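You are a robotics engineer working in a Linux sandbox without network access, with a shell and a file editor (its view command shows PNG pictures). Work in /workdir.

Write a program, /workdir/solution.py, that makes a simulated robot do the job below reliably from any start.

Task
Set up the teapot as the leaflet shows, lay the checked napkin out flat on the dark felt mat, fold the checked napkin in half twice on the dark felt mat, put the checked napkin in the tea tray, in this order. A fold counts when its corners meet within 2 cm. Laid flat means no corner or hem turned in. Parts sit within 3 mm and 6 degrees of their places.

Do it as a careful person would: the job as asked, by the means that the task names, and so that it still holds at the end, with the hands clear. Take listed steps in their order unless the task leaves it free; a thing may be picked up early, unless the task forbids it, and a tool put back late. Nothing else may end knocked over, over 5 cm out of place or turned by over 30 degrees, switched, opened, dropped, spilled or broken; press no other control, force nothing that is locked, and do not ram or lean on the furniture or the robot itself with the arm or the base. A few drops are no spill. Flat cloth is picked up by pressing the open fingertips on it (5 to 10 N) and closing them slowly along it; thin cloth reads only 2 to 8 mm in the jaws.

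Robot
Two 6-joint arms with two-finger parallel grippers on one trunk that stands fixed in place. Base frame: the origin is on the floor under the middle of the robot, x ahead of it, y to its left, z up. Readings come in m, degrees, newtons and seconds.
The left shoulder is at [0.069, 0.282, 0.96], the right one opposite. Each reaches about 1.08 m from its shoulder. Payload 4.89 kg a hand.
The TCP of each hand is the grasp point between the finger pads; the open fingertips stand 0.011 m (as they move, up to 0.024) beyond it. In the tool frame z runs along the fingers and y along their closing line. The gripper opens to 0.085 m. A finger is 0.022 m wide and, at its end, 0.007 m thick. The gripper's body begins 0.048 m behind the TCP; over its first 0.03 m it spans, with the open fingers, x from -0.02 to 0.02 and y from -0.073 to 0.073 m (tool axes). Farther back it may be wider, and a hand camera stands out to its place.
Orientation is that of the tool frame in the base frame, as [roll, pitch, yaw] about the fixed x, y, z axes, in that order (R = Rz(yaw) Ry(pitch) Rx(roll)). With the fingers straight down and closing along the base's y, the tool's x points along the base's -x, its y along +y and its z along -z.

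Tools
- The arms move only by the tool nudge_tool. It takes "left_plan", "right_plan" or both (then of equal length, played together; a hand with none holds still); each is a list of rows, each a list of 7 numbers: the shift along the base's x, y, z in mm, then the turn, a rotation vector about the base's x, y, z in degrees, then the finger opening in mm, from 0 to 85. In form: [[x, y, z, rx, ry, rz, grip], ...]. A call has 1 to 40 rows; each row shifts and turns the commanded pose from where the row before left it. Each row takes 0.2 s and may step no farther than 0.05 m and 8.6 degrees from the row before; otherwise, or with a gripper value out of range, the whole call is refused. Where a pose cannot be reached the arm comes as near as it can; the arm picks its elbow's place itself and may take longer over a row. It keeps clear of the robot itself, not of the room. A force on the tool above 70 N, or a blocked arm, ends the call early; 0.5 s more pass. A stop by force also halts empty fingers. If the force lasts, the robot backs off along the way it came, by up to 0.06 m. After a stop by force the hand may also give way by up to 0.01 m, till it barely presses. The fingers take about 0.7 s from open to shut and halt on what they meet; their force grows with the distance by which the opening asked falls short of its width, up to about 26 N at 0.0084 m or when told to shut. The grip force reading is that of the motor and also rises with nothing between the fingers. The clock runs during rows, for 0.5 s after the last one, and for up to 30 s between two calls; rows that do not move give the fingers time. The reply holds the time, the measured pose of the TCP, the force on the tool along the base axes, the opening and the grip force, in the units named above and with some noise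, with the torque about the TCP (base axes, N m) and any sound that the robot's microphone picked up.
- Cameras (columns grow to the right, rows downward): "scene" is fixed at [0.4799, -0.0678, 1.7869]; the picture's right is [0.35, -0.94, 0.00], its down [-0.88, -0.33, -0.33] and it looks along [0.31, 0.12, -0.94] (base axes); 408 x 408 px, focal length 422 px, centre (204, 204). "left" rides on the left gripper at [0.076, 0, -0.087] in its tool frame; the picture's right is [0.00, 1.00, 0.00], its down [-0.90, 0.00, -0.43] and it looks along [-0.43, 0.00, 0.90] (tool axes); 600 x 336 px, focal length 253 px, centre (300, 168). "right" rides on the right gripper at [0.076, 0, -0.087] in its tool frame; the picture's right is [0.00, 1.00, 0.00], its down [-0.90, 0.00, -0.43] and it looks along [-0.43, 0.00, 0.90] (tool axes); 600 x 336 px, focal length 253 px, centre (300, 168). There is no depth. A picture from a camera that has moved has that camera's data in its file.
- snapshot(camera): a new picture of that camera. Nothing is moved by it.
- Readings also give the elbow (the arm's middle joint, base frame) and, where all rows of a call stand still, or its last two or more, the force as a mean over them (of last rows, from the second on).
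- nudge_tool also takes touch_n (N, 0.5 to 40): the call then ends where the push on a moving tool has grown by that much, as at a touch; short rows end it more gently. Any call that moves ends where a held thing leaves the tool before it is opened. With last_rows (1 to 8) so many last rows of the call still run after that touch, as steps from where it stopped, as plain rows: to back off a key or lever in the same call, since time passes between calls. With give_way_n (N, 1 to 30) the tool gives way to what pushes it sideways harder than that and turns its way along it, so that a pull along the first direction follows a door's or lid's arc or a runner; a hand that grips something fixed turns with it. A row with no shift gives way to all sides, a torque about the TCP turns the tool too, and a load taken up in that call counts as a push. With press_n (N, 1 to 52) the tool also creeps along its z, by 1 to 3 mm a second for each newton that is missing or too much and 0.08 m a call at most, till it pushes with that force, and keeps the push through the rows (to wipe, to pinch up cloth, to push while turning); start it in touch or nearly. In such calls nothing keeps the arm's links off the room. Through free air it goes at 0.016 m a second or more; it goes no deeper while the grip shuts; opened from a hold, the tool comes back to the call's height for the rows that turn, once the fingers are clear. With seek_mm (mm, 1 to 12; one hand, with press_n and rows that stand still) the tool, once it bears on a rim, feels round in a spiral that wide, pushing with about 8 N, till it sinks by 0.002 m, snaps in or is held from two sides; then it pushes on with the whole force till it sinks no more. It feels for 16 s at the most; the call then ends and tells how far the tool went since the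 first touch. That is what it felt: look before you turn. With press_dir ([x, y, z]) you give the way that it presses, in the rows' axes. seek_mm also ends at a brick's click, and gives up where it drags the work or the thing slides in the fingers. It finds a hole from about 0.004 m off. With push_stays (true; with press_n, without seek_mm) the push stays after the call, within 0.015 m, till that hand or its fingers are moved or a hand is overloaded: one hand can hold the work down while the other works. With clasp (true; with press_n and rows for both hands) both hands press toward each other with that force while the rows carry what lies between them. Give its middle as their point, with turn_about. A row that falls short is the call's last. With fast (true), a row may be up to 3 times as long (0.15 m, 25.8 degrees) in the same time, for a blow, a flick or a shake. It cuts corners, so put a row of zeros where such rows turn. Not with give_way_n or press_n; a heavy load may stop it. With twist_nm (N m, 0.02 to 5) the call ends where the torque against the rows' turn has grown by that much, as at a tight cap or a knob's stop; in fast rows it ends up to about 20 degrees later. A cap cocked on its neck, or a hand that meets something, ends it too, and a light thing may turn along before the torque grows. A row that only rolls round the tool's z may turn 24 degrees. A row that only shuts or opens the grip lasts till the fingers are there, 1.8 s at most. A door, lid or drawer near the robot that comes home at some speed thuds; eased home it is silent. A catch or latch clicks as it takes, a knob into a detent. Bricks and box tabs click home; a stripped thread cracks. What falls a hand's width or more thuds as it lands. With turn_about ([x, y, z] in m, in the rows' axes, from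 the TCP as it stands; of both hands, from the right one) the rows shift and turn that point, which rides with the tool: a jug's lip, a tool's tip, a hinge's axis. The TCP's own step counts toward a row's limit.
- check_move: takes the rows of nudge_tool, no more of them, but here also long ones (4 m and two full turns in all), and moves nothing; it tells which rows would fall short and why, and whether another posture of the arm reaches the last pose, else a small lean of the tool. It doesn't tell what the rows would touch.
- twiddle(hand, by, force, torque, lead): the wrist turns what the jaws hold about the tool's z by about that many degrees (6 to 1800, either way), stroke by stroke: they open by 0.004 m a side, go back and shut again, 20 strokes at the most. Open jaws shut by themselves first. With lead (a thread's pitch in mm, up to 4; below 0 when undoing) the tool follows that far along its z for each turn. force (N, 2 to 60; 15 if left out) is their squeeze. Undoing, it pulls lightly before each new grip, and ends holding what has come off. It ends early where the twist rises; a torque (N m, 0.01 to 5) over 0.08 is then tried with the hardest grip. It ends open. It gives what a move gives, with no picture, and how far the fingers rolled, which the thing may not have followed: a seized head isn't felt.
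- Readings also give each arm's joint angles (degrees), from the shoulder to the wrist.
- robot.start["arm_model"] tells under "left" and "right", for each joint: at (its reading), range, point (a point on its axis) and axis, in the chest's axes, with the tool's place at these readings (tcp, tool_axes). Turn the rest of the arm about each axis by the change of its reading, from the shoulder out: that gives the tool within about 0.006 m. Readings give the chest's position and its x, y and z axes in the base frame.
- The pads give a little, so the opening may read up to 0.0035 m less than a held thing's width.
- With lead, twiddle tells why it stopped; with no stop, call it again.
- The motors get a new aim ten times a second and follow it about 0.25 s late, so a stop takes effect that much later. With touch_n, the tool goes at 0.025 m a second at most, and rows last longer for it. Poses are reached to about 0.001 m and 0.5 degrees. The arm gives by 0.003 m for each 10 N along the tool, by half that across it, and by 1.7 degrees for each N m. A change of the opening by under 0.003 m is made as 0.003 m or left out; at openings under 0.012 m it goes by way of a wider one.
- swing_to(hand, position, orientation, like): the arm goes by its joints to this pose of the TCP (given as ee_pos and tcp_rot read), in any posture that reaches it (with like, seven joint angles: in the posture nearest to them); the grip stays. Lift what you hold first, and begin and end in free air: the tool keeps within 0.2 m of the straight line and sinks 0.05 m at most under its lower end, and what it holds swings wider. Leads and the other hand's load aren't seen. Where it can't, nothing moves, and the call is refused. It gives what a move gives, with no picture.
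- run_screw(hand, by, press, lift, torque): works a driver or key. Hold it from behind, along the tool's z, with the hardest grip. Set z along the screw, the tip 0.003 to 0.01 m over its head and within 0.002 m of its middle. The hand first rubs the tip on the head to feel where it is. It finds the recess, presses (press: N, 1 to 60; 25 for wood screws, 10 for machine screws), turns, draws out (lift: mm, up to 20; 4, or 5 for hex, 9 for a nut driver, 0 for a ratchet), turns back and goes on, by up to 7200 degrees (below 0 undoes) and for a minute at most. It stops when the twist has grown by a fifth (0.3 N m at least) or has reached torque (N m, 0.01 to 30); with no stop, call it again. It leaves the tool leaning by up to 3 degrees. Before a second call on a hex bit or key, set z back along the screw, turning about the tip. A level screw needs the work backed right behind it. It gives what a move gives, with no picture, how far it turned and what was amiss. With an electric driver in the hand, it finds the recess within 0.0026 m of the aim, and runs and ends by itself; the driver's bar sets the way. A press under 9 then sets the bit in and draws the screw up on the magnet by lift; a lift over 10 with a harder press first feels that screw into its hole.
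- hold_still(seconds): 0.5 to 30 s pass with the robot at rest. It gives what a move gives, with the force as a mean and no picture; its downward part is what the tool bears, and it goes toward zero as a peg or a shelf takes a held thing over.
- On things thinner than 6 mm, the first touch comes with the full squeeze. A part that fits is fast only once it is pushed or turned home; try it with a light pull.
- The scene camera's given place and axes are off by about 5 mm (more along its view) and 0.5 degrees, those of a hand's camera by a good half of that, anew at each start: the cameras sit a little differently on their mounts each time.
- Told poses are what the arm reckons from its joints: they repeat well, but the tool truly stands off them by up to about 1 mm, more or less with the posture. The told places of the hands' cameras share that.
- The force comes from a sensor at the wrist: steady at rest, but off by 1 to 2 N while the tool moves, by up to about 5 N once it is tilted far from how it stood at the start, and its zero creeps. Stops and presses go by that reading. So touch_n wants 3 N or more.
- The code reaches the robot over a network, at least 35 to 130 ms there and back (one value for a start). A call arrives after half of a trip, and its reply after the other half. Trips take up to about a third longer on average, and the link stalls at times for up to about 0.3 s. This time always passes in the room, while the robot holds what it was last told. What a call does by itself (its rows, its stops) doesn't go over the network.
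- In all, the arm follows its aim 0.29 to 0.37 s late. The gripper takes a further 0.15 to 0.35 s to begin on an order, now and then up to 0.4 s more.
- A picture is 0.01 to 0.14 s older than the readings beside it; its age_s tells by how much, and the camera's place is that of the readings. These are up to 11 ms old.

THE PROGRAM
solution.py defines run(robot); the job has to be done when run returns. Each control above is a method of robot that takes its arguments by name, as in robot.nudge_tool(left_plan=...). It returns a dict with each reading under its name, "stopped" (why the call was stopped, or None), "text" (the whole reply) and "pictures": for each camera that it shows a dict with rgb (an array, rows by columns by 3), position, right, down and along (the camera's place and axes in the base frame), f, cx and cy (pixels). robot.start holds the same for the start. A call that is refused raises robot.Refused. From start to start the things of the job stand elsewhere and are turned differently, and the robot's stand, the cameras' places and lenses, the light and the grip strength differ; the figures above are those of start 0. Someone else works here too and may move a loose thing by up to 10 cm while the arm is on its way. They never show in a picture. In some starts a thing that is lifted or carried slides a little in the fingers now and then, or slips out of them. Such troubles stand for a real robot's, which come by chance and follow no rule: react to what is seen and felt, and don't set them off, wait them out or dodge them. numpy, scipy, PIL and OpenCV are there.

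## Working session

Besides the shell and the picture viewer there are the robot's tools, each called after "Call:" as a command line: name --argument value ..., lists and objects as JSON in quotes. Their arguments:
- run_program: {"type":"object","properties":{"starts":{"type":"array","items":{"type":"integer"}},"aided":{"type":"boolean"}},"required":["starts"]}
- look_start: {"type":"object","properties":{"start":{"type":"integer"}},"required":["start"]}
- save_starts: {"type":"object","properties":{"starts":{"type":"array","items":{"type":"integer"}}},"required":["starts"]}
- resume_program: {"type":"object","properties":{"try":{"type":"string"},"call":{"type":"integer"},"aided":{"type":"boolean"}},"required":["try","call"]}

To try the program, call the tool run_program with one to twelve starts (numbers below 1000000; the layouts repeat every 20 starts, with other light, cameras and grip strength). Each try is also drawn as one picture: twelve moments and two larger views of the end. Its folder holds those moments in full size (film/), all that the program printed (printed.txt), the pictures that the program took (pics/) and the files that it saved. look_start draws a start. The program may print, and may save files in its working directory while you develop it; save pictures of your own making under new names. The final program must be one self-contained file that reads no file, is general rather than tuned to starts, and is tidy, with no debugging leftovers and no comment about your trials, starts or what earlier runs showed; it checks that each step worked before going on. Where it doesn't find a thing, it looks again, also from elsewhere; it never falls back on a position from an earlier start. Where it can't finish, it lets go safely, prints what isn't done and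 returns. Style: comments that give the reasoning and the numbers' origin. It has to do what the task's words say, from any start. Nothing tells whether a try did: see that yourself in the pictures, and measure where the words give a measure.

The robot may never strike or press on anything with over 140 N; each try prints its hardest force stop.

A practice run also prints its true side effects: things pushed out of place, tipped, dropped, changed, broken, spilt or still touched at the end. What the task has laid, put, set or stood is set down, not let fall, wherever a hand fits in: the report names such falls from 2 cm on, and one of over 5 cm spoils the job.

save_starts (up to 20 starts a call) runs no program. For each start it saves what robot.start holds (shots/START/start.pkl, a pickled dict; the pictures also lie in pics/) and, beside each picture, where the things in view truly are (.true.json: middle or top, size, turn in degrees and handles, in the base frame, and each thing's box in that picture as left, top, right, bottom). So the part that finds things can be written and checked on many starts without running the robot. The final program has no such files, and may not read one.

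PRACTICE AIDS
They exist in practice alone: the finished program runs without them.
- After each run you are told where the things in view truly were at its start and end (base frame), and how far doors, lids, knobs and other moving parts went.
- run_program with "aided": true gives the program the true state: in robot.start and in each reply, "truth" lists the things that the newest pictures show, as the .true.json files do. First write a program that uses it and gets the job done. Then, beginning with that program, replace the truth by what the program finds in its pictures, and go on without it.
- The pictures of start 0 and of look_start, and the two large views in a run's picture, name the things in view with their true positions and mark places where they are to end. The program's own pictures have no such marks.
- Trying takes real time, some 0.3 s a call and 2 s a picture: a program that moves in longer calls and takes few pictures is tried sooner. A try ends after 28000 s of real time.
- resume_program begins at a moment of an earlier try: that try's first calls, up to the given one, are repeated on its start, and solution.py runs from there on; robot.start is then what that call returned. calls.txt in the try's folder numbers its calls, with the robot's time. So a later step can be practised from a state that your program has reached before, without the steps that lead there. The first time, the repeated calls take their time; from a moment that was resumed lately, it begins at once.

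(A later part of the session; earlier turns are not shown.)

View /workdir/runs/098_start221/film.png

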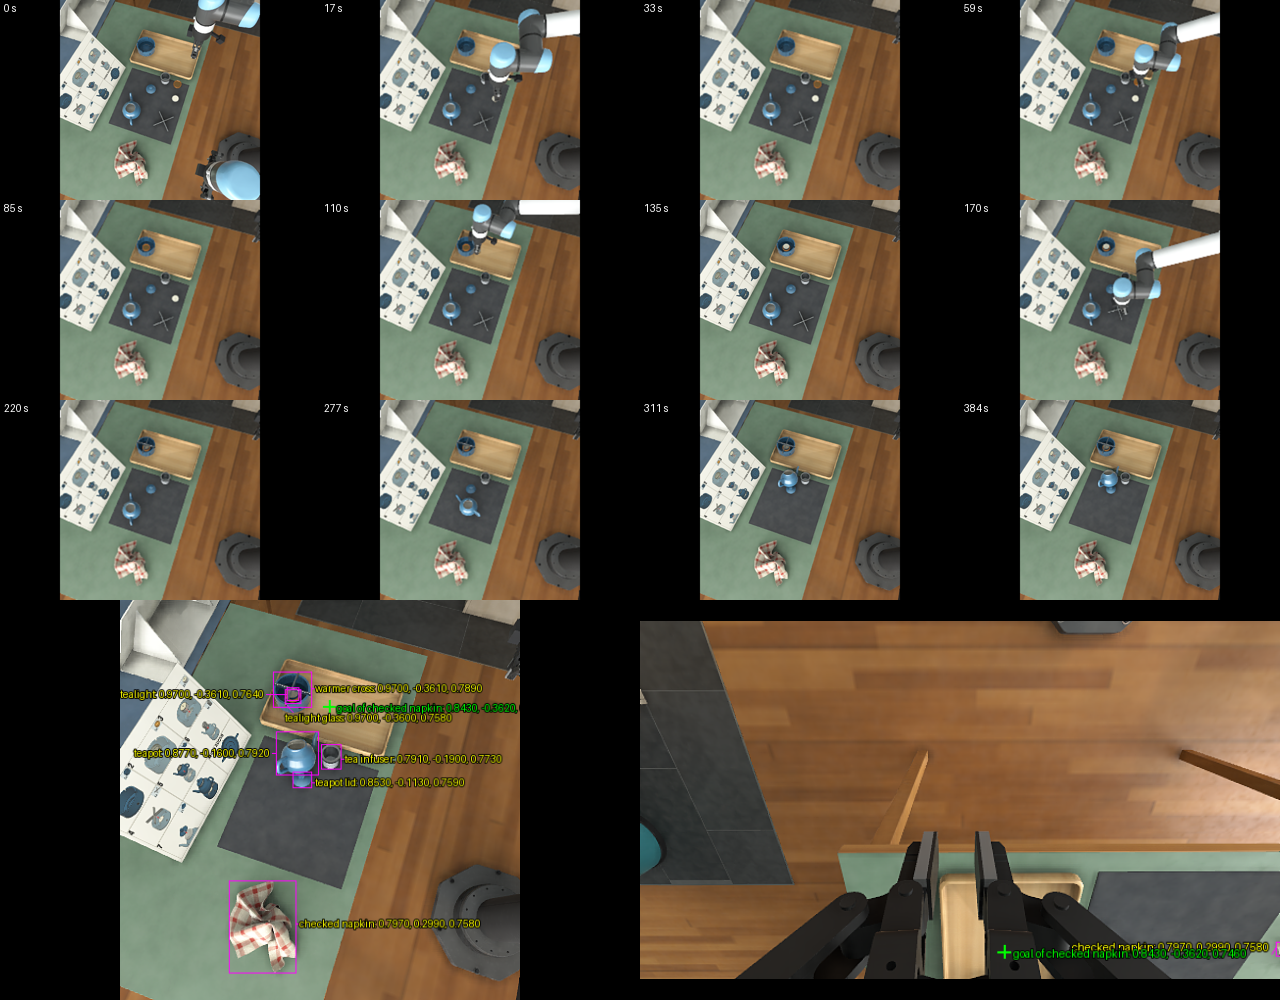

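```bash
cd /workdir/dev; cat p4_tea.py; tail -50 ../runs/098_start221/calls.txt | cut -c1-200
```

```text
# ---------------------------------------------------------------- setting up the teapot

class Step:
    """One panel of the leaflet. Lengths in mm.

    on, seat: what the part goes on and how far above that its foot ends; entry: how far above
    the seat it first meets an edge; width: what the jaws read on it; tips: how far above its
    foot the lowest corner of the fingertips goes; lean: the most that the tool may lean at the
    seat; turns: the turns against the warmer that are right, if it is not round; drift: how much
    farther from the robot it ends, once let go, than it hung.
    """

    def __init__(self, on, seat, entry, width, tips, lean, turns=None, drift=0.0):
        self.on, self.seat, self.entry, self.width = on, seat * MM, entry * MM, width
        self.tips, self.lean, self.turns, self.drift = tips * MM, lean, turns, drift * MM


STEPS = {GLASS: Step(WARMER, seat=6, entry=3, width=46.8, tips=4.5, lean=20),
         TEALIGHT: Step(GLASS, seat=3, entry=10, width=38, tips=8, lean=20),
         CROSS: Step(WARMER, seat=35.5, entry=8.5, width=4, tips=3, lean=25, turns=(0, 90, 180, 270)),
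         POT: Step(WARMER, seat=49.5, entry=0.5, width=6.5, tips=70.5, lean=15, turns=(-90,), drift=-0.7),
         INFUSER: Step(POT, seat=25.5, entry=50.5, width=55, tips=49.5, lean=25, drift=0.5),
         LID: Step(INFUSER, seat=53, entry=7, width=17, tips=16.5, lean=25, drift=0.8)}
PLAY = 16.0        # the jaws open this much wider than the part, mm
LOOK = 55 * MM     # a picture from this far back shows the whole part clear of the fingers
CARRY = 10 * MM    # how high things are carried where the way is free


class Grasp:
    """A way to take a part: the tool's pose in the part's frame."""

    def __init__(self, thing, pose, yaw, lean, side=0):
        step = STEPS[thing]
        self.thing, self.yaw, self.lean, self.side = thing, yaw, lean, side
        point = (step.tips + 11 * MM * abs(np.sin(np.radians(lean))) * (thing is not POT)) * UP
        if thing is CROSS:  # by one arm, clear of the two that cross it
            point = point - 22 * MM * toward(yaw) * (-1 if lean < 0 else 1)
        if thing is POT:  # the belly is wider than the jaws, so by the rim, one finger inside
            point = point + 26.3 * MM * side * toward(yaw + 90)
        level = upright(pose.p, pose.yaw)
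        self.tool = level.inverse() @ tips_at(pose.p + point, step.width, yaw, lean)

    def at(self, pose):
        return upright(pose.p, pose.yaw) @ self.tool

    def again(self, pose, planned):
        """The same grasp on the part as it was measured from close by."""
        turn = wrap(pose.yaw - planned.yaw, 90) if self.thing is CROSS else 0
        return Grasp(self.thing, pose, self.yaw + turn, self.lean, self.side)


def backed(pose, distance=LOOK):
    return pose.moved(-distance * pose.R[:, 2])


def about(pose):
    """The pose and those near it where a part may have caught on an edge."""
    return [pose.moved(shift) for shift in shifts_within(4.5, 4.5, 9, step=1.5) if shift[2] > -4 * MM]


def outline_points(thing):
    """Points round a thing's foot, for carrying it clear of others."""
    return np.concatenate([circle(r / MM, 0, 12 if r > 15 * MM else 4) + (x, y, 0) for x, y, r, _ in thing.posts])


class TeaSet:
    """Builds the set up in the leaflet's order. Only the right arm reaches the warmer."""

    def __init__(self, table):
        self.table, self.rig, self.place = table, table.rig, table.place
        self.seated = [WARMER]

    def set_up(self):
        self.measure_warmer()
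        for thing in PARTS:
            for _ in range(10):  # a part takes one move, or up to three with relays; the rest are second tries
                if self.move(*self.approach(thing)):
                    self.seated.append(thing)
                    break
            else:
                raise Stuck(f"the {thing.name} is not in its place")
        self.table.park()

    def overlook(self, point, aside=0):
        """The right hand's picture of what lies under `point`, from the robot's side."""
        hand = self.rig.right
        yaw = heading(point - hand.base) + aside
        hand.set_grip(OPEN)
        self.table.travel(hand, reachable(hand, (backed(tips_at(point - 0.02 * toward(yaw), OPEN, yaw, lean), 0.04)
                                                 for lean in (10, 15, 20, 25))))
        return hand.view()

    def measure_warmer(self):
        if WARMER not in self.place:
            self.table.search(WARMER)
        rough = self.place[WARMER]
        for aside in (0, 25, -25):
            view = self.overlook(rough.p + 0.05 * UP, aside)
            found = self.table.measure(WARMER, view, rough.p, 0.03)
            if found:
                # The notches, found by trying them all round, say how the cross and the spout lie.
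                points, tangents = segments(WARMER.bars, 3)
                turns = [upright(found.p, yaw) for yaw in np.arange(-45, 45, 1.0)]
                scores = [view.edge_strength(*view.normals(turn.out(points)[None], tangents @ turn.R.T), 0.7).mean()
                          for turn in turns]
                self.place[WARMER] = WARMER.fit(view, turns[int(np.argmax(scores))], (2, 2, 2, 0, 0, 1), reaches=(2, 1.5, 1.5))[0]
                note("warmer", self.place[WARMER].p, self.place[WARMER].yaw, np.sort(scores)[[-1, -8]])
                return
        raise Stuck("the warmer is not to be made out")

    def seat(self, thing, turn=0.0):
        step = STEPS[thing]
        return upright(self.place[step.on].p + step.seat * UP, self.place[WARMER].yaw + turn)

    def sits(self, thing, pose):
        """Within 2 mm and 4 degrees, which leaves 1 mm and 2 degrees for the error of measuring; the
        pot has to be nearer, as the parts that go into it may still push it a little.
        Heights are measured less well, but a part that has caught on an edge stands 3 mm higher or more."""
        seat, turns = self.seat(thing), STEPS[thing].turns
        askew = min(abs(wrap(pose.yaw - seat.yaw - turn)) for turn in turns) if turns else 0
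        note("sits", thing.name, (pose.p - seat.p) / MM, askew, pose.tilt)
        return apart(pose.p, seat.p) < (1.5 if thing is POT else 2) * MM and -4 * MM < pose.p[2] - seat.p[2] < 2.5 * MM \
            and max(askew, pose.tilt) < 4

    # -- planning

    def grasps(self, thing, hand, without=None):
        """The grasps that this hand reaches with room to spare, the best first."""
        pose = self.place[thing]
        step, azimuth = STEPS[thing], heading(pose.p - hand.base)
        yaws = wrap(pose.yaw + np.arange(0, 360, 90)) if thing is CROSS else wrap(azimuth + np.arange(-150, 151, 15))
        points = gripper_points(step.width + PLAY)
        skip = [thing, without] + [other for other in self.seated if other is not WARMER or thing not in (GLASS, TEALIGHT)]
        posts, ground = self.table.posts(skip), self.table.ground(pose.p, hand)
        found = []
        for yaw, lean, side in itertools.product(yaws, range(0, 41, 5), (1, -1) if thing is POT else (0,)):
            # Leaning only serves the reach, so it is always away from the robot.
            lean *= 1 if abs(wrap(yaw - azimuth)) <= 90 else -1
            grasp = Grasp(thing, pose, yaw, lean, side)
            goal = grasp.at(pose)
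            if hand.reaches(goal, goal.raised(0.02), backed(goal)) and abs(lean) <= (30 if thing is POT else 40):
                room = min(self.table.clearance(tool_pose.out(points), posts) for tool_pose in (goal, backed(goal, LOOK / 2)))
                if room > 3 * MM and goal.out(points[-27:])[:, 2].min() > ground + 10 * MM:
                    found.append((abs(lean) / 10 + abs(wrap(yaw - azimuth)) / 60 + 3 * ramp(room, 20 * MM, 0), grasp))
        return [grasp for _, grasp in sorted(found, key=lambda pair: pair[0])]

    def way_in(self, grasp):
        """The part's pose in its seat with which the right arm gets it there in this grasp, or None."""
        hand, thing = self.rig.right, grasp.thing
        step = STEPS[thing]
        if abs(grasp.lean) > step.lean:
            return None
        turns = step.turns
        if turns is None:
            ahead = heading(self.seat(thing).p - hand.base) - yaw_and_swing(grasp.tool)[0] - self.place[WARMER].yaw
            turns = [ahead] if grasp.lean >= 0 else [ahead + 150, ahead - 150]
        for turn in turns:
            goal = grasp.at(self.seat(thing, turn))
            if hand.reaches(goal, goal.raised(step.entry + 0.01), goal.raised(0.035), spare=8 * MM):
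                return self.seat(thing, turn)
        return None

    def relay(self, thing, wanted):
        """(hand, grasp, place): the shortest move of a part to a free place on the mat that `wanted` likes."""
        pose, posts, points = self.place[thing], self.table.posts([thing]), gripper_points(STEPS[thing].width + PLAY)
        options = [(hand, grasp) for hand in self.rig.hands for grasp in self.grasps(thing, hand)[:4]]
        steps = np.arange(-0.12, 0.121, 0.02)
        spots = [self.place[MAT].out((x, y, 0)) for x in steps for y in steps]
        for spot in sorted(spots, key=lambda spot: apart(spot, pose.p)) if options else ():
            for turn in (0, 45, -45) if thing is POT else (0,):
                goal = upright(spot, pose.yaw + turn)
                if self.table.clearance(goal.out(outline_points(thing)), posts) < 20 * MM or not wanted(goal):
                    continue
                for hand, grasp in sorted(options, key=lambda option: abs(option[1].lean)):
                    goal = upright(at(spot, self.table.level[hand]), goal.yaw)
                    held = grasp.at(goal)
                    if hand.reaches(held, backed(held)) and self.table.clearance(held.out(points), posts) > 10 * MM:
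                        return hand, grasp, goal
        return None

    def plan(self, thing):
        """The next move for this part: into its seat, else nearer, else a neighbour out of the way."""
        pose, right = self.place[thing], self.rig.right
        for grasp in self.grasps(thing, right):
            seat = self.way_in(grasp)
            if seat:
                return right, grasp, seat
        move = self.relay(thing, lambda goal: apart(goal.p, right.base) < 0.87 and apart(goal.p, pose.p) > 0.03)
        others = [other for other in PARTS if other is not thing and other in self.place and other not in self.seated]
        for other in sorted(others, key=lambda other: apart(self.place[other].p, pose.p))[:2]:
            if move:
                break
            points = gripper_points(STEPS[thing].width + PLAY)
            needs = [grasp.at(pose).out(points) for hand in self.rig.hands for grasp in self.grasps(thing, hand, other)[:6]]
            move = self.relay(other, lambda goal: any(self.table.clearance(need, other.posts_at(goal)) > 15 * MM
                                                      for need in needs))
        if not move:
            raise Stuck(f"no hand gets at the {thing.name}")
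        return move

    # -- doing

    def find_loose(self):
        """Finds the parts that are still to go in anew: someone may have moved them."""
        self.table.park()
        view = self.table.scene()
        for thing in PARTS:
            if thing not in self.seated and not self.on_warmer(thing) and not self.table.spot(thing, view):
                self.place.pop(thing, None)

    def on_warmer(self, thing):
        return thing in self.place and apart(self.place[thing].p, self.place[WARMER].p) < 0.04

    def approach(self, thing):
        """Plans the next move and brings the hand to where it sees the part lie as planned."""
        for attempt in range(8):
            if not self.on_warmer(thing) and (attempt == 0 or thing not in self.place):
                self.find_loose()
            if thing not in self.place:
                self.table.search(thing)
            hand, grasp, goal = self.plan(thing)
            part, planned = grasp.thing, self.place[grasp.thing]
            self.table.park(*(other for other in self.rig.hands if other is not hand))
            hand.set_grip(STEPS[part].width + PLAY)
            self.table.travel(hand, backed(grasp.at(planned)))
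            view = hand.view()
            if self.on_warmer(part):
                pose = self.table.refit(part, view, about(planned))
            else:
                pose = self.table.measure(part, view, planned.p, 0.025, self.table.ground(planned.p, hand))
            if pose is None:
                del self.place[part]
                self.place.pop(thing, None)
                continue
            self.place[part] = pose
            turn = wrap(pose.yaw - planned.yaw, 90 if part is CROSS else 360) * part.turns
            if apart(pose.p, planned.p) < 10 * MM and abs(turn) < 10:
                return hand, grasp.again(pose, planned), goal
        raise Stuck(f"the {thing.name} is not to be found")

    def holds(self, hand, thing):
        """The pads give by up to 3.5 mm; empty jaws go on to 9 mm under the width, or shut."""
        width = STEPS[thing].width
        return max(width - 5, 1.5) < hand.opening < width + 4

    def let_go(self, hand, thing):
        hand.set_grip(STEPS[thing].width + 12)
        hand.go(backed(hand.pose, 0.02), speed=0.05)
        hand.go(backed(hand.pose, LOOK - 0.02), speed=0.1, rest=1)

    def in_hand(self, view, thing, held, search):
        """The part's pose in the tool frame; it shifts as the jaws close, and may slide or swing later,
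        which only a `search` finds. The jaws hide so much of the cross that it looks the same
        swung by 20 degrees. The pot hangs by one side of its rim, so it can also sag sideways."""
        swings = (0,) if thing is CROSS else (0, -5, 5, -10, 10, -15, 15, -20, 20)
        sags = (0, -3, 3, -6, 6, -9, 9) if thing is POT else (0,)
        grip = Pose((0, 0, tip_reach(view.opening) - 4 * MM))
        poses = [view.gripper @ grip @ Pose(shift, turned((sag, swing, 0))) @ grip.inverse() @ held
                 for sag in sags for swing in swings for shift in shifts_within(9, 0, 9, step=1.5)]
        pose = self.table.refit(thing, view, poses if search else poses[:1])
        return held if pose is None else view.gripper.inverse() @ pose

    def follow(self, view, thing, pose):
        """The warmer and the pot stand loose. Measures the upper one anew, past the part that is
        held at `pose`, and lets what sits on it shift along."""
        base = POT if POT in self.seated else WARMER
        old, spread = self.place[base], (2, 2, 0, 0, 0, 2 * (CROSS not in self.seated))  # the cross hides the notches
        others = [(other, self.place[other]) for other in self.seated if other is not base] + [(thing, pose)]
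        poses = [upright(old.p + shift, old.yaw + turn * spread[5])
                 for turn in (0, -2, 2, -4, 4) for shift in shifts_within(15, 15, 0, step=1.5)]
        new, share = base.seek(view, poses, spread, others)
        if share < 0.55:
            for far, _ in base.candidates(view, old.p - 0.12, old.p + 0.12, old.p[2], 1):
                new, share = base.seek(view, [near.moved(far.p - old.p) for near in poses], spread, others)
        note("follow", base.name, (new.p - old.p) / MM, new.yaw - old.yaw, share)
        noise = (2 if thing is LID else 0.8) * MM  # the infuser's rim blurs the pot's
        if share > 0.55 and (apart(new.p, old.p) > noise or abs(wrap(new.yaw - old.yaw)) > 0.6):
            for other in self.seated[self.seated.index(base):]:
                self.place[other] = new @ upright(old.p, old.yaw).inverse() @ self.place[other]

    def move(self, hand, grasp, goal):
        """Takes a part and puts it at `goal`. Tells whether it then sits in its seat."""
        thing, step = grasp.thing, STEPS[grasp.thing]
        into_seat = apart(goal.p, self.place[WARMER].p) < 0.02
        start = grasp.at(self.place[thing])
        hand.go(backed(start, 0.02), speed=0.1)
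        hand.settle(backed(start, 0.02), within=0.5 * MM)
        if not hand.go(start, touch_n=5):
            hand.set_grip(step.width - 9)  # 9 mm short gives the full squeeze
        note("take", thing.name, hand.name, grasp.yaw, grasp.lean, hand.opening, self.rig.reading["stopped"])
        if not self.holds(hand, thing):
            self.let_go(hand, thing)
            return False

        # A steep grip on the pot's rim does not last, so on the mat the pot only skims the felt.
        lift = 3 * MM if thing is POT and not into_seat else CARRY
        hand.go(start.raised(lift), speed=0.04, rest=1)
        held = self.in_hand(hand.view(), thing, grasp.tool.inverse(), thing is not CROSS or not self.on_warmer(thing))
        over = grasp.at(goal).raised(lift)
        self.table.travel(hand, over, held.out(outline_points(thing)), skip=[thing], land=not into_seat)
        if self.holds(hand, thing):
            if into_seat:
                held = self.insert(hand, thing, held, goal.yaw - self.place[WARMER].yaw)
            else:
                hand.go(over.raised(-lift - 3 * MM), speed=0.01, touch_n=4)
        arrived = self.holds(hand, thing)
        last = hand.pose @ held
        self.let_go(hand, thing)
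        if arrived and not into_seat:
            self.place[thing] = upright(last.p, last.yaw)
            return False
        pose = self.on_seat(hand, thing, upright(last.p, last.yaw) if arrived else goal) if apart(last.p, goal.p) < 0.03 else None
        if pose is None:
            del self.place[thing]
            return False
        self.place[thing] = pose
        return into_seat and self.sits(thing, pose)

    def on_seat(self, hand, thing, near):
        """Measures a part that has just been let go at about this pose; None if it is not there."""
        if thing is POT:  # end on, as the hand sees it, spout and handle look much alike
            return self.table.measure(thing, self.overlook(near.p + 0.085 * UP), near.p, 0.03)
        view = hand.view()
        return self.table.refit(thing, view, about(near)) or self.table.measure(thing, view, near.p, 0.03)

    def insert(self, hand, thing, held, turn):
        """Lowers the held part into its seat; where it meets an edge it tries a little to each side.
        Returns the part's pose in the tool frame."""
        step, gaps = STEPS[thing], {}
        for tries, aside in enumerate([(0, 0), (0, 0), (1.2, 0), (-1.2, 0), (0, 1.2), (0, -1.2), None]):
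            view = hand.view()
            # The shiny cross hardly stands out over the warmer, so there it is searched for only if it has missed.
            held = self.in_hand(view, thing, held, thing is not CROSS or tries == 1)
            self.follow(view, thing, view.gripper @ held)
            seat = self.seat(thing, turn).moved(at(aside or min(gaps, key=gaps.get), 0) * MM)
            seat = seat.moved(-step.drift * unit(at(seat.p - hand.base, 0)))
            # A part that has swung in the jaws is held level as far as the arm reaches; its seat does the rest.
            swing = turn_of(hand.pose.R @ held.R @ upright(seat.p, (hand.pose @ held).yaw).R.T)
            goals = [Pose(seat.p, turned(share * swing) @ seat.R) @ held.inverse() for share in (0, 0.25, 0.5, 0.75, 1)]
            goal = max(goals, key=lambda goal: min(hand.slack(goal), hand.slack(goal.raised(step.entry)), 4 * MM))
            above = goal.raised(step.entry + 4 * MM)
            hand.go(above.raised(max(0, hand.pose.p[2] - above.p[2])), above, speed=0.04)
            hand.settle(above)
            hand.go(goal.raised(-3 * MM), speed=0.01, touch_n=4)
            gaps[aside] = hand.pose.p[2] - goal.p[2]
            note("insert", thing.name, "gap", gaps[aside] / MM, "tilt", (hand.pose @ held).tilt, "slack", hand.slack(above))
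            # Heights are known to about 2 mm. The pot has no edge to meet.
            if gaps[aside] < np.clip(step.entry / 2, 2 * MM, 4.3 * MM) or thing is POT or not aside or not self.holds(hand, thing):
                return held
            hand.go(above, speed=0.03, rest=1)
149 259.5 s nudge_tool
150 261.1 s nudge_tool
151 262.8 s nudge_tool
152 264.1 s nudge_tool
153 264.2 s snapshot
154 267.4 s nudge_tool
155 268.8 s nudge_tool
156 270.3 s nudge_tool
157 271.6 s nudge_tool
158 273.0 s nudge_tool
159 276.7 s nudge_tool
160 276.9 s snapshot
161 281.6 s nudge_tool
162 285.3 s nudge_tool
163 285.4 s snapshot
164 287.9 s nudge_tool
165 289.1 s nudge_tool
166 290.2 s nudge_tool
167 291.4 s nudge_tool
168 292.9 s nudge_tool
169 294.4 s nudge_tool
170 295.8 s nudge_tool
171 295.8 s snapshot
172 299.1 s nudge_tool
173 303.1 s nudge_tool
174 304.6 s nudge_tool
175 305.9 s nudge_tool
176 307.5 s nudge_tool
177 310.9 s nudge_tool
178 310.9 s snapshot
179 318.0 s nudge_tool
180 318.1 s snapshot
181 324.1 s nudge_tool
182 324.1 s snapshot
183 332.1 s nudge_tool
184 334.5 s nudge_tool
185 334.5 s snapshot
186 339.4 s nudge_tool
187 339.4 s snapshot
188 349.4 s nudge_tool
189 352.4 s nudge_tool
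190 352.4 s snapshot
191 358.5 s nudge_tool
192 358.6 s snapshot
193 368.3 s nudge_tool
194 370.6 s nudge_tool
195 370.6 s snapshot
196 376.7 s nudge_tool
197 376.7 s snapshot
198 383.5 s nudge_tool
```

```bash
cd /workdir/dev; sed -n 284,410p p6_napkin.py; cat p7_run.py
```

```text
        sheet = self.see(self.find())
        if sheet.share < 0.9 or self.stubborn:
            self.stubborn = False
            self.take_hem(sheet)
            self.lay()
            sheet = self.see(self.mat.p)
        swept = False
        # Each stroke has to open it further, else it only presses creases into what is folded.
        for way, least in zip((-1, 1) * 4, (0.55, 0.7, 0.88, 0.92, 0.93, 0.94, 0.95, 0.95)):
            if sheet.share < least:
                break
            # A tip that stands up hardly shows from above, so all four are brushed once in any case.
            if self.is_open(sheet) and not (swept and sheet.pointed()):
                corners, swept = sheet.square(), True
                self.sweep(sheet, corners[:2], -1)
                self.sweep(sheet, corners[2:], 1)
                sheet = self.see(sheet.middle)
                if max(map(sheet.bluntness, sheet.square())) > 20 * MM:
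                    break  # that much is turned under, and strokes only take it along
            if self.is_open(sheet) and sheet.pointed():
                return sheet
            sheet = self.see(self.smooth(sheet, way))
        self.stubborn = True
        raise Setback("it does not come out flat")

    def smooth(self, sheet, way):
        """Draws the near (-1) or the far (1) corners out to where those of a flat napkin would be.
        What trails comes out smooth; a hem that is turned under unrolls by half of the way drawn."""
        corners = sheet.square()
        near, far = corners[:2], corners[2:]
        if max(way * (corner.p - self.mat.p)[0] for corner in (far if way > 0 else near)) > NAPKIN / 2 + 0.018:
            way = -way  # there is no room on the mat that way, and pushing would pleat it
        led = far if way > 0 else near
        across = sum(left.p - right.p for left, right in (near, far))
        along = sum(b.p - a.p for a, b in zip(near, far))
        yaw = np.clip((heading(along) + heading(across) - 90) / 2, -4, 4)
        extent = np.ptp(sheet.outline @ toward(yaw))
        lack = max(NAPKIN - min(extent, *(apart(a.p, b.p) for a, b in zip(near, far))), 0)
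        hem = np.mean([corner.p for corner in led], axis=0)
        middle = hem + way * (2 * lack + 0.012 - NAPKIN / 2) * toward(yaw) - self.mat.p
        frame = upright(at(self.mat.p + np.clip(middle, (-0.026, -0.018, 0), (0.022, 0.018, 0)), sheet.z), yaw)
        lines = {}
        for hand, corner in zip(self.hands, led):
            # A tip that is turned in would keep a crease where it is pressed.
            deeper = 0 if corner.true else 0.018 * unit(sheet.middle - corner.p)
            start = corner.p + 0.024 * unit(corner.inward + unit(sheet.middle - corner.p))
            goal = frame.out((way * (NAPKIN / 2 - 0.017), hand.side * (NAPKIN / 2 - 0.016), 0))
            lines[hand] = start + deeper, goal + deeper
        note("smooth", way, yaw, lack, frame.p, [b - a for a, b in lines.values()])
        self.stroke(lines)
        return frame.p

    def gets_at(self, hand, corner):
        return self.pinch_pose(hand, corner.p + 0.034 * corner.inward, heading(corner.inward), 42) is not None

    def farthest(self, hand, near, *held):
        """Looks round `near` for the corner that lies farthest from the held points."""
        sheet = self.see(near, 0.34, hand)
        return sheet.extreme(np.min([np.linalg.norm((sheet.outline - point)[:, :2], axis=1) for point in held], axis=0))

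    def take_hem(self, sheet):
        """Gets two neighbouring corners of a crumpled napkin into the hands.

        Drawn out by one corner it makes a kite, whose tail is the opposite corner. Hung from
        both it makes a triangle, whose tip is a neighbour of each.
        """
        left, right = self.hands
        corners = [corner for corner in sheet.corners() if self.gets_at(left, corner)]
        if not corners or self.balked or self.table.ground(sheet.middle) > self.table.ground(self.mat.p):
            self.fetch(sheet)
        if sheet.share > 0.9:
            # Open but for a creased corner. If its clockwise neighbour is taken first (or else the
            # corner itself), it trails in the end and is drawn open over the table's edge.
            ring = [sheet.square()[k] for k in (0, 2, 3, 1)]
            worst = int(np.argmax([sheet.bluntness(corner) for corner in ring]))
            tail, bites = ring[worst - 3] if self.gets_at(left, ring[worst - 3]) else ring[worst], BITES
        elif sheet.share > 0.9 * 4 * np.prod(sheet.box()[1]) / NAPKIN ** 2 and sheet.share < 0.6:
            # Still neatly folded, and both folds leave loose corners ahead on the left.
            tail, bites = max(corners, key=lambda corner: corner.p @ toward(70)), DEEP_BITES
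        else:
            # What sticks out farthest is more often a corner than a fold.
            tail, bites = max(corners, key=lambda corner: corner.score + apart(corner.p, sheet.middle) / 0.3), BITES
        for _ in range(5):
            self.table.park(right)
            self.balked = True
            _, inset = self.take_corner(left, tail, bites)
            self.balked = False
            self.draw_out()
            head = tips(left)
            tail, bites = self.farthest(right, head - 0.29 * toward(90), head), BITES
            note("kite", apart(tail.p, head), inset, tail.score)
            # From one corner the kite is 33 to 38 cm long, from two corners or a hem 31 cm at the
            # most. Its tail is a corner all the same, so that is the one to try next.
            if apart(tail.p, head) + inset > 0.32:
                break
            self.let_go(left)
        else:
            raise Setback("what was taken for a corner was none")
        self.carry({left: [left.pose.moved(-0.02 * toward(90))]})
        tail, other = self.take_corner(right, tail, BITES)
        # The tips hang 18 cm down. They touch at a flat angle and trail for as far again; else
        # the lower one stays turned under, and pinching the upper one creases it for good.
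        self.hang(0, min(apart(tail.p, head) + 0.02, np.sqrt(2) * NAPKIN - inset - 0.012) - other, 0.02,
                  [(-0.05, 0.23, 10), (0.17, 0.21, 30)], [(0.165, 0.187, 30), (0.01, 0.147, 25), (-0.13, 0.035, 5), (-0.175, 0.012, 0)])
        ends = tips(left), tips(right)
        self.let_go(left)
        tip = self.farthest(left, np.mean(ends, axis=0) + 0.13 * toward(0), *ends)
        note("tip", apart(tip.p, ends[1]), apart(tip.p, ends[0]), tip.score)
        if apart(tip.p, ends[1]) < 0.19:
            raise Setback("it did not open into a triangle")
        self.carry({right: [right.pose.moved(0.015 * unit(at(tip.p - ends[1], 0)))]})
        self.take_corner(left, tip, TIP_BITES, ends[1] - tip.p)

    def fetch(self, sheet):
        """Lifts the napkin by its middle, to be put down on the mat where the left hand gets at it."""
        self.balked = False
        inner = ndimage.distance_transform_edt(sheet.mask)
        point = sheet.points(np.argwhere(inner == inner.max()))[0]
        for hand in self.right, self.left:
            pose = self.pinch_pose(hand, point, heading(point - hand.base), 55)
            if pose:
                self.table.park(*(other for other in self.hands if other is not hand))
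                self.table.travel(hand, pose.raised(0.08))
                if self.pinch({hand: pose}, 55):
                    self.carry({hand: [hand.pose.moved((-0.05, 0, 0.25))]})
                raise Setback("no corner was to be had as it lay")
        raise Stuck("no hand reaches the napkin")


# ---------------------------------------------------------------- the job

def let_go_safely(table):
    """Lowers what a hand still holds until it is borne, opens the jaws and takes the hands away."""
    for hand in table.rig.hands:
        if hand.opening > hand.grip + 1:  # the jaws stand on something
            hand.go(hand.pose.raised(min(TABLE + 0.01 - tips(hand)[2], 0)), speed=0.025, touch_n=4)
            hand.set_grip(hand.opening + 12)
            hand.go(backed(hand.pose, 0.06), speed=0.05)
    if MAT in table.place:
        table.park()


def run(robot):
    table = Table(Rig(robot))
    to_do = ["set up the teapot", "lay the napkin flat, fold it twice and put it in the tray"]
    try:
        table.survey()
        TeaSet(table).set_up()
        to_do.pop(0)
        Napkin(table).finish()
        table.park()
    except Exception as trouble:  # a refused call too: the hands must not stay as they are
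        print(f"Not done: {'; '.join(to_do)} ({trouble})")
        let_go_safely(table)
```

```bash
cd /workdir/dev; cat f19.py; python f19.py | tail -75
```

```text
import glob,re,ast,numpy as np
for d in sorted(glob.glob('/workdir/runs/082_*')+glob.glob('/workdir/runs/096_*')+glob.glob('/workdir/runs/097_*')+glob.glob('/workdir/runs/09[89]_*')+glob.glob('/workdir/runs/1*_*')):
    try: L=open(d+'/log.txt').read().split('\n')
    except: continue
    st=0; out=''
    for i,l in enumerate(L):
        m=re.match(r'(\d+)(\w+) t ([\d.]+) .*?K (\[\[.*?\]\])',l)
        if m: K=np.array(ast.literal_eval(m[4]),float); name=m[1]+m[2]
        if l.startswith('margins'):
            order=[int(np.argmax(K[:,:2]@v)) for v in ((-1,1),(-1,-1),(1,1),(1,-1))]  # nl nr fl fr
            st=1; out=d[-12:-9]+' '+d[-3:]; sh=[]
        if st==1 and l.startswith('folded?'): st=2
        elif st==2 and l.startswith('shut'): out+=' s'+'+'.join(x[0]+y for x,y in re.findall(r"'(\w+)', ([\d.]+)",l))
        elif st==2 and m and m[2]=='drape': out+=' dr'+re.search(r'w (\[.*\])',l)[1].replace(' ',''); st=3
        elif st==3 and l.startswith('folded?'):
            h=re.findall(r'[\d.]+',l); k=K[order]; ref=k[2]
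            out+=' box%.0fx%.0f'%(float(h[0])*1e3,float(h[1])*1e3)+' top%s in1%s in0%s'%tuple(str((k[j]-ref)[:2].astype(int).tolist()).replace(' ','') for j in (3,1,0))
            out+=' D%.0f'%np.linalg.norm(K[:,None]-K,axis=2).max(); st=4
        elif st==4 and l.startswith('short'): out+=' sh'+','.join('%.0f'%float(x) for x in re.findall(r'-?[\d.]+',l)[:2]); st=5
        if st>=2 and l.startswith(('starting','ALL DONE','STUCK')):
            print(out,'->',l.replace('starting on the napkin again: ','')[:14],'%.0f'%np.linalg.norm(K[:,None]-K,axis=2).max() if st>=4 else ''); st=0
082 100 sr1.8+l2.4 dr[2.4,1.8] box143x143 top[3,0] in1[7,2] in0[10,4] D13 sh5,3 -> ALL DONE 847.0 10
082 101 sr2.4+l3.2 dr[2.8,2.4] box141x143 top[2,1] in1[7,-2] in0[5,2] D8 sh3,1 -> ALL DONE 747.0 7
082 102 sr1.5+l2.1 dr[2.1,1.5] box188x190 top[-7,7] in1[15,-71] in0[-32,-129] D139 -> the corners do 139
082 103 sr1.7+l2.8 dr[2.8,1.7] box143x151 top[3,-7] in1[9,-6] in0[8,7] D17 sh4,15 -> ALL DONE 705.4 11
082 104 sr1.7+l2.3 dr[2.3,1.7] box149x153 top[13,-13] in1[17,-17] in0[19,0] D24 sh4,14 -> the folded nap 25
082 105 sr0.0+l2.9 -> the corners do 
082 105 sr1.6+l2.6 dr[2.6,1.6] box142x145 top[-1,-9] in1[8,-3] in0[7,-1] D23 sh6,3 -> STUCK TimeUp() 23
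082 106 sr1.6+l2.4 -> the napkin sli 
082 106 -> STUCK TimeUp() 
082 107 sr2.7+l4.4 dr[4.1,2.7] box141x144 top[1,6] in1[7,5] in0[6,6] D9 sh3,2 -> ALL DONE 769.6 7
082 108 sr2.0+l3.2 dr[3.2,2.0] box146x146 top[1,1] in1[10,-2] in0[11,6] D14 sh9,5 -> ALL DONE 754.9 10
082 109 sr2.1+l2.1 dr[2.1,2.1] box143x149 top[13,-19] in1[18,1] in0[19,-1] D24 sh6,19 -> the folded nap 24
082 111 sr2.3+l3.1 dr[2.7,2.3] box142x143 top[5,1] in1[7,-1] in0[11,-1] D11 sh4,1 -> ALL DONE 745.8 12
096 112 sr3.5+l0.0 sl2.4 dr[2.4,3.2] box152x171 top[47,27] in1[81,-9] in0[80,-3] D81 -> the corners do 81
096 112 sr7.7+l2.8 dr[2.4,2.4] -> STUCK TimeUp() 
096 114 sr1.6+l2.9 sr2.0 dr[2.9,2.0] box146x146 top[3,-2] in1[11,-5] in0[10,2] D12 sh5,5 -> ALL DONE 998.0 7
096 115 sr6.8+l2.8 dr[2.8,1.6] box145x152 top[-5,19] in1[6,15] in0[5,9] D23 sh5,2 -> ALL DONE 1031. 17
096 116 sr1.5+l2.8 sr4.3 dr[2.8,2.0] box141x149 top[1,4] in1[9,0] in0[8,1] D11 sh10,1 -> ALL DONE 1041. 8
096 117 sr2.0+l2.5 dr[2.5,2.0] box147x148 top[0,10] in1[-8,-16] in0[11,-2] D28 sh6,2 -> ALL DONE 740.7 28
096 118 sr2.7+l0.0 sl3.5 dr[3.2,2.5] box148x149 top[24,-13] in1[25,-11] in0[25,-9] D28 sh2,12 -> the folded nap 38
096 119 sr2.4+l2.7 dr[2.7,2.4] box143x161 top[3,29] in1[9,24] in0[4,3] D30 -> the corners do 30
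096 119 sr1.6+l2.0 sr2.0+l2.0 sl2.0 dr[2.0,2.0] box169x182 top[-6,15] in1[15,-81] in0[-26,-82] D99 -> the corners do 99
096 122 sr2.0+l0.0 sl2.0 sl2.0 dr[2.0,2.0] box180x199 top[12,-3] in1[50,-141] in0[53,-46] D150 -> the corners do 150
096 122 sr1.6+l2.0 sr3.6+l2.4 dr[2.4,2.4] box141x150 top[0,1] in1[10,-6] in0[12,3] D16 sh12,4 -> ALL DONE 1180. 13
096 124 sr2.7+l3.5 dr[3.5,2.4] box141x145 top[2,2] in1[6,-2] in0[4,3] D11 sh3,2 -> ALL DONE 813.0 10
096 126 sr1.6+l2.9 sr2.9 dr[2.9,1.6] box148x150 top[4,-5] in1[11,-10] in0[12,3] D17 sh9,10 -> ALL DONE 1118. 10
096 129 sr4.8+l2.8 dr[2.8,2.1] box142x149 top[-1,6] in1[8,4] in0[7,8] D11 sh10,3 -> ALL DONE 848.8 7
097 200 sr7.2+l2.7 dr[2.3,1.9] box142x156 top[1,2] in1[22,-12] in0[24,1] D25 sh16,4 -> ALL DONE 848.2 18
097 201 sr1.7+l1.9 -> the two layers 
097 203 sr7.3+l2.0 -> the two layers 
097 204 sr2.0+l2.3 dr[2.3,1.6] box143x146 top[1,3] in1[7,-3] in0[8,-5] D12 sh5,2 -> ALL DONE 794.0 11
097 207 sr5.2+l3.2 dr[2.8,2.0] box143x146 top[4,-3] in1[10,3] in0[13,6] D16 sh8,8 -> the folded nap 18
097 209 sr2.9+l2.3 dr[2.3,2.3] box140x146 top[17,-2] in1[22,-6] in0[23,-5] D24 sh6,2 -> ALL DONE 821.3 7
097 211 sr1.9+l2.4 dr[2.4,1.9] box142x151 top[0,5] in1[-2,-14] in0[15,4] D25 sh12,1 -> ALL DONE 843.2 25
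097 213 -> the top layer  
097 214 sr6.4+l2.8 dr[2.0,2.8] box162x180 top[21,30] in1[54,-19] in0[55,-69] D105 -> the corners do 105
097 215 sr2.1+l2.3 dr[2.3,1.6] box147x150 top[2,-9] in1[10,-9] in0[13,0] D15 sh9,10 -> STUCK TimeUp() 8
097 217 sr2.0+l3.2 dr[2.0,2.0] box173x194 top[-2,12] in1[43,-116] in0[-12,-49] D136 -> the corners do 136
097 218 sr2.4+l3.2 dr[2.8,2.4] box143x144 top[-3,10] in1[6,6] in0[3,7] D12 sh5,2 -> ALL DONE 809.3 12
098 220 sr2.0+l0.8 -> the two layers 
098 223 sr2.1+l3.6 dr[1.5,2.1] box142x146 top[-5,10] in1[-2,15] in0[2,10] D15 sh5,4 -> ALL DONE 773.2 17
098 227 sr2.0+l1.6 -> the two layers 
098 233 sr1.7+l2.0 -> the two layers 
098 234 sr1.5+l3.5 sr2.4 dr[3.3,2.4] box151x152 top[35,5] in1[51,-6] in0[45,9] D52 sh12,13 -> the folded nap 56
098 235 sr1.5+l1.5 -> the two layers 
098 237 sr1.6+l2.4 sr7.6 dr[2.4,2.4] box144x144 top[4,1] in1[9,6] in0[7,7] D11 sh6,4 -> ALL DONE 920.6 10
098 238 -> the top layer  
```

```bash
cd /workdir/dev; sed -n '/def slide_top/,/# -- into the tray/p' ../dev_bak_096/p6_napkin.py; cat final.py; grep -n "on_level\|\.force\|def force" p*.py; nproc
```

```text
    def slide_top(self, point, yaw, span, distance):
        """Fingertips on top move only the top layer; it lags them by 1 to 4 mm."""
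        hand = self.right
        pose = self.pinch_pose(hand, point, yaw, span)
        if pose is None:
            raise Setback("the fold lies out of reach")
        self.table.park(self.left)
        hand.set_grip(span)
        self.table.travel(hand, pose.raised(0.05))
        self.drag({hand: pose.raised(2 * MM)}, {hand: distance * toward(yaw)}, 3)

    def fold_twice(self, sheet):
        """The top layer is first drawn back a little, so that the left fingertips bear on both hems.
        At the right hand the lower layer follows by the first fold."""
        frame, half = sheet.box()
        across = frame.R[:, 0] * np.sign(frame.R[:, 0] @ toward(self.slant))
        fold, hem = frame.p - half[0] * across, frame.p + half[0] * across
        self.slide_top(fold + 0.035 * across, heading(across), 70, -9 * MM)
        # The first fold kinks in the upper half and takes cloth from it; 5 mm more on that side make up for it.
        bites = {self.right: (fold + 5 * MM * np.cross(UP, across), heading(across), 48, 10, 5.5 * MM),
                 self.left: (hem, heading(-across), 48, 17, 1.5 * MM)}
        hands = list(bites)
        # Both hems read over 2.2 mm; a ridge that reads under 1.8 mm lies at the pads' very end.
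        for again, least in enumerate([(1.8, 2.2), (1.8, 2.2), (1.4, 1.9)]):
            if again:
                self.unpinch(hands, 48)
            self.pinch({hand: self.on_edge(hand, *bites[hand]) for hand in hands}, 48, press=5)
            snap("f2", "left", "right")
            hands = [hand for hand, width in zip(bites, least) if hand.opening < width]
            if not hands:
                # The nearer to the robot's middle line, the better both hands reach.
                middle = self.mat.p - (0, 0.045 + 0.3 * self.mat.p[1], 0)
                self.drape(middle, 0)
                return self.quartered(middle)
        raise Setback("the two layers could not be pinched up together")

    # -- into the tray
"""Builds the final solution.py: the parts without their debugging lines."""
import glob, re, sys
text = open('/workdir/dev/head.txt').read() + ''.join(open(f).read() for f in sorted(glob.glob('/workdir/dev/p[0-9]_*.py')))
text = re.sub(r'        for hand, path in paths.items\(\):\n            if not hand.reaches\(\*path, spare=0\):\n.*"REACH".*\n', '', text)
text = re.sub(r'(?m)^ *(note|seen|snap)\(.*\n', '', text)
text = text.replace('''        sheet = self.sheet(hand.view(), middle, 0.35, hand)
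        return sheet
''', '''        return self.sheet(hand.view(), middle, 0.35, hand)
''')
out = sys.argv[1] if len(sys.argv) > 1 else '/workdir/solution.py'
open(out, 'w').write(text)
compile(text, out, 'exec')
print(len(text.splitlines()), 'lines')
p1_core.py:202:    def on_level(self, pixels, z):
p1_core.py:413:    def force(self):
p6_napkin.py:94:        note("feel", hand.name, self.table.level[hand] / MM, tips(hand)[2] / MM, hand.force, hand.opening)
2
```

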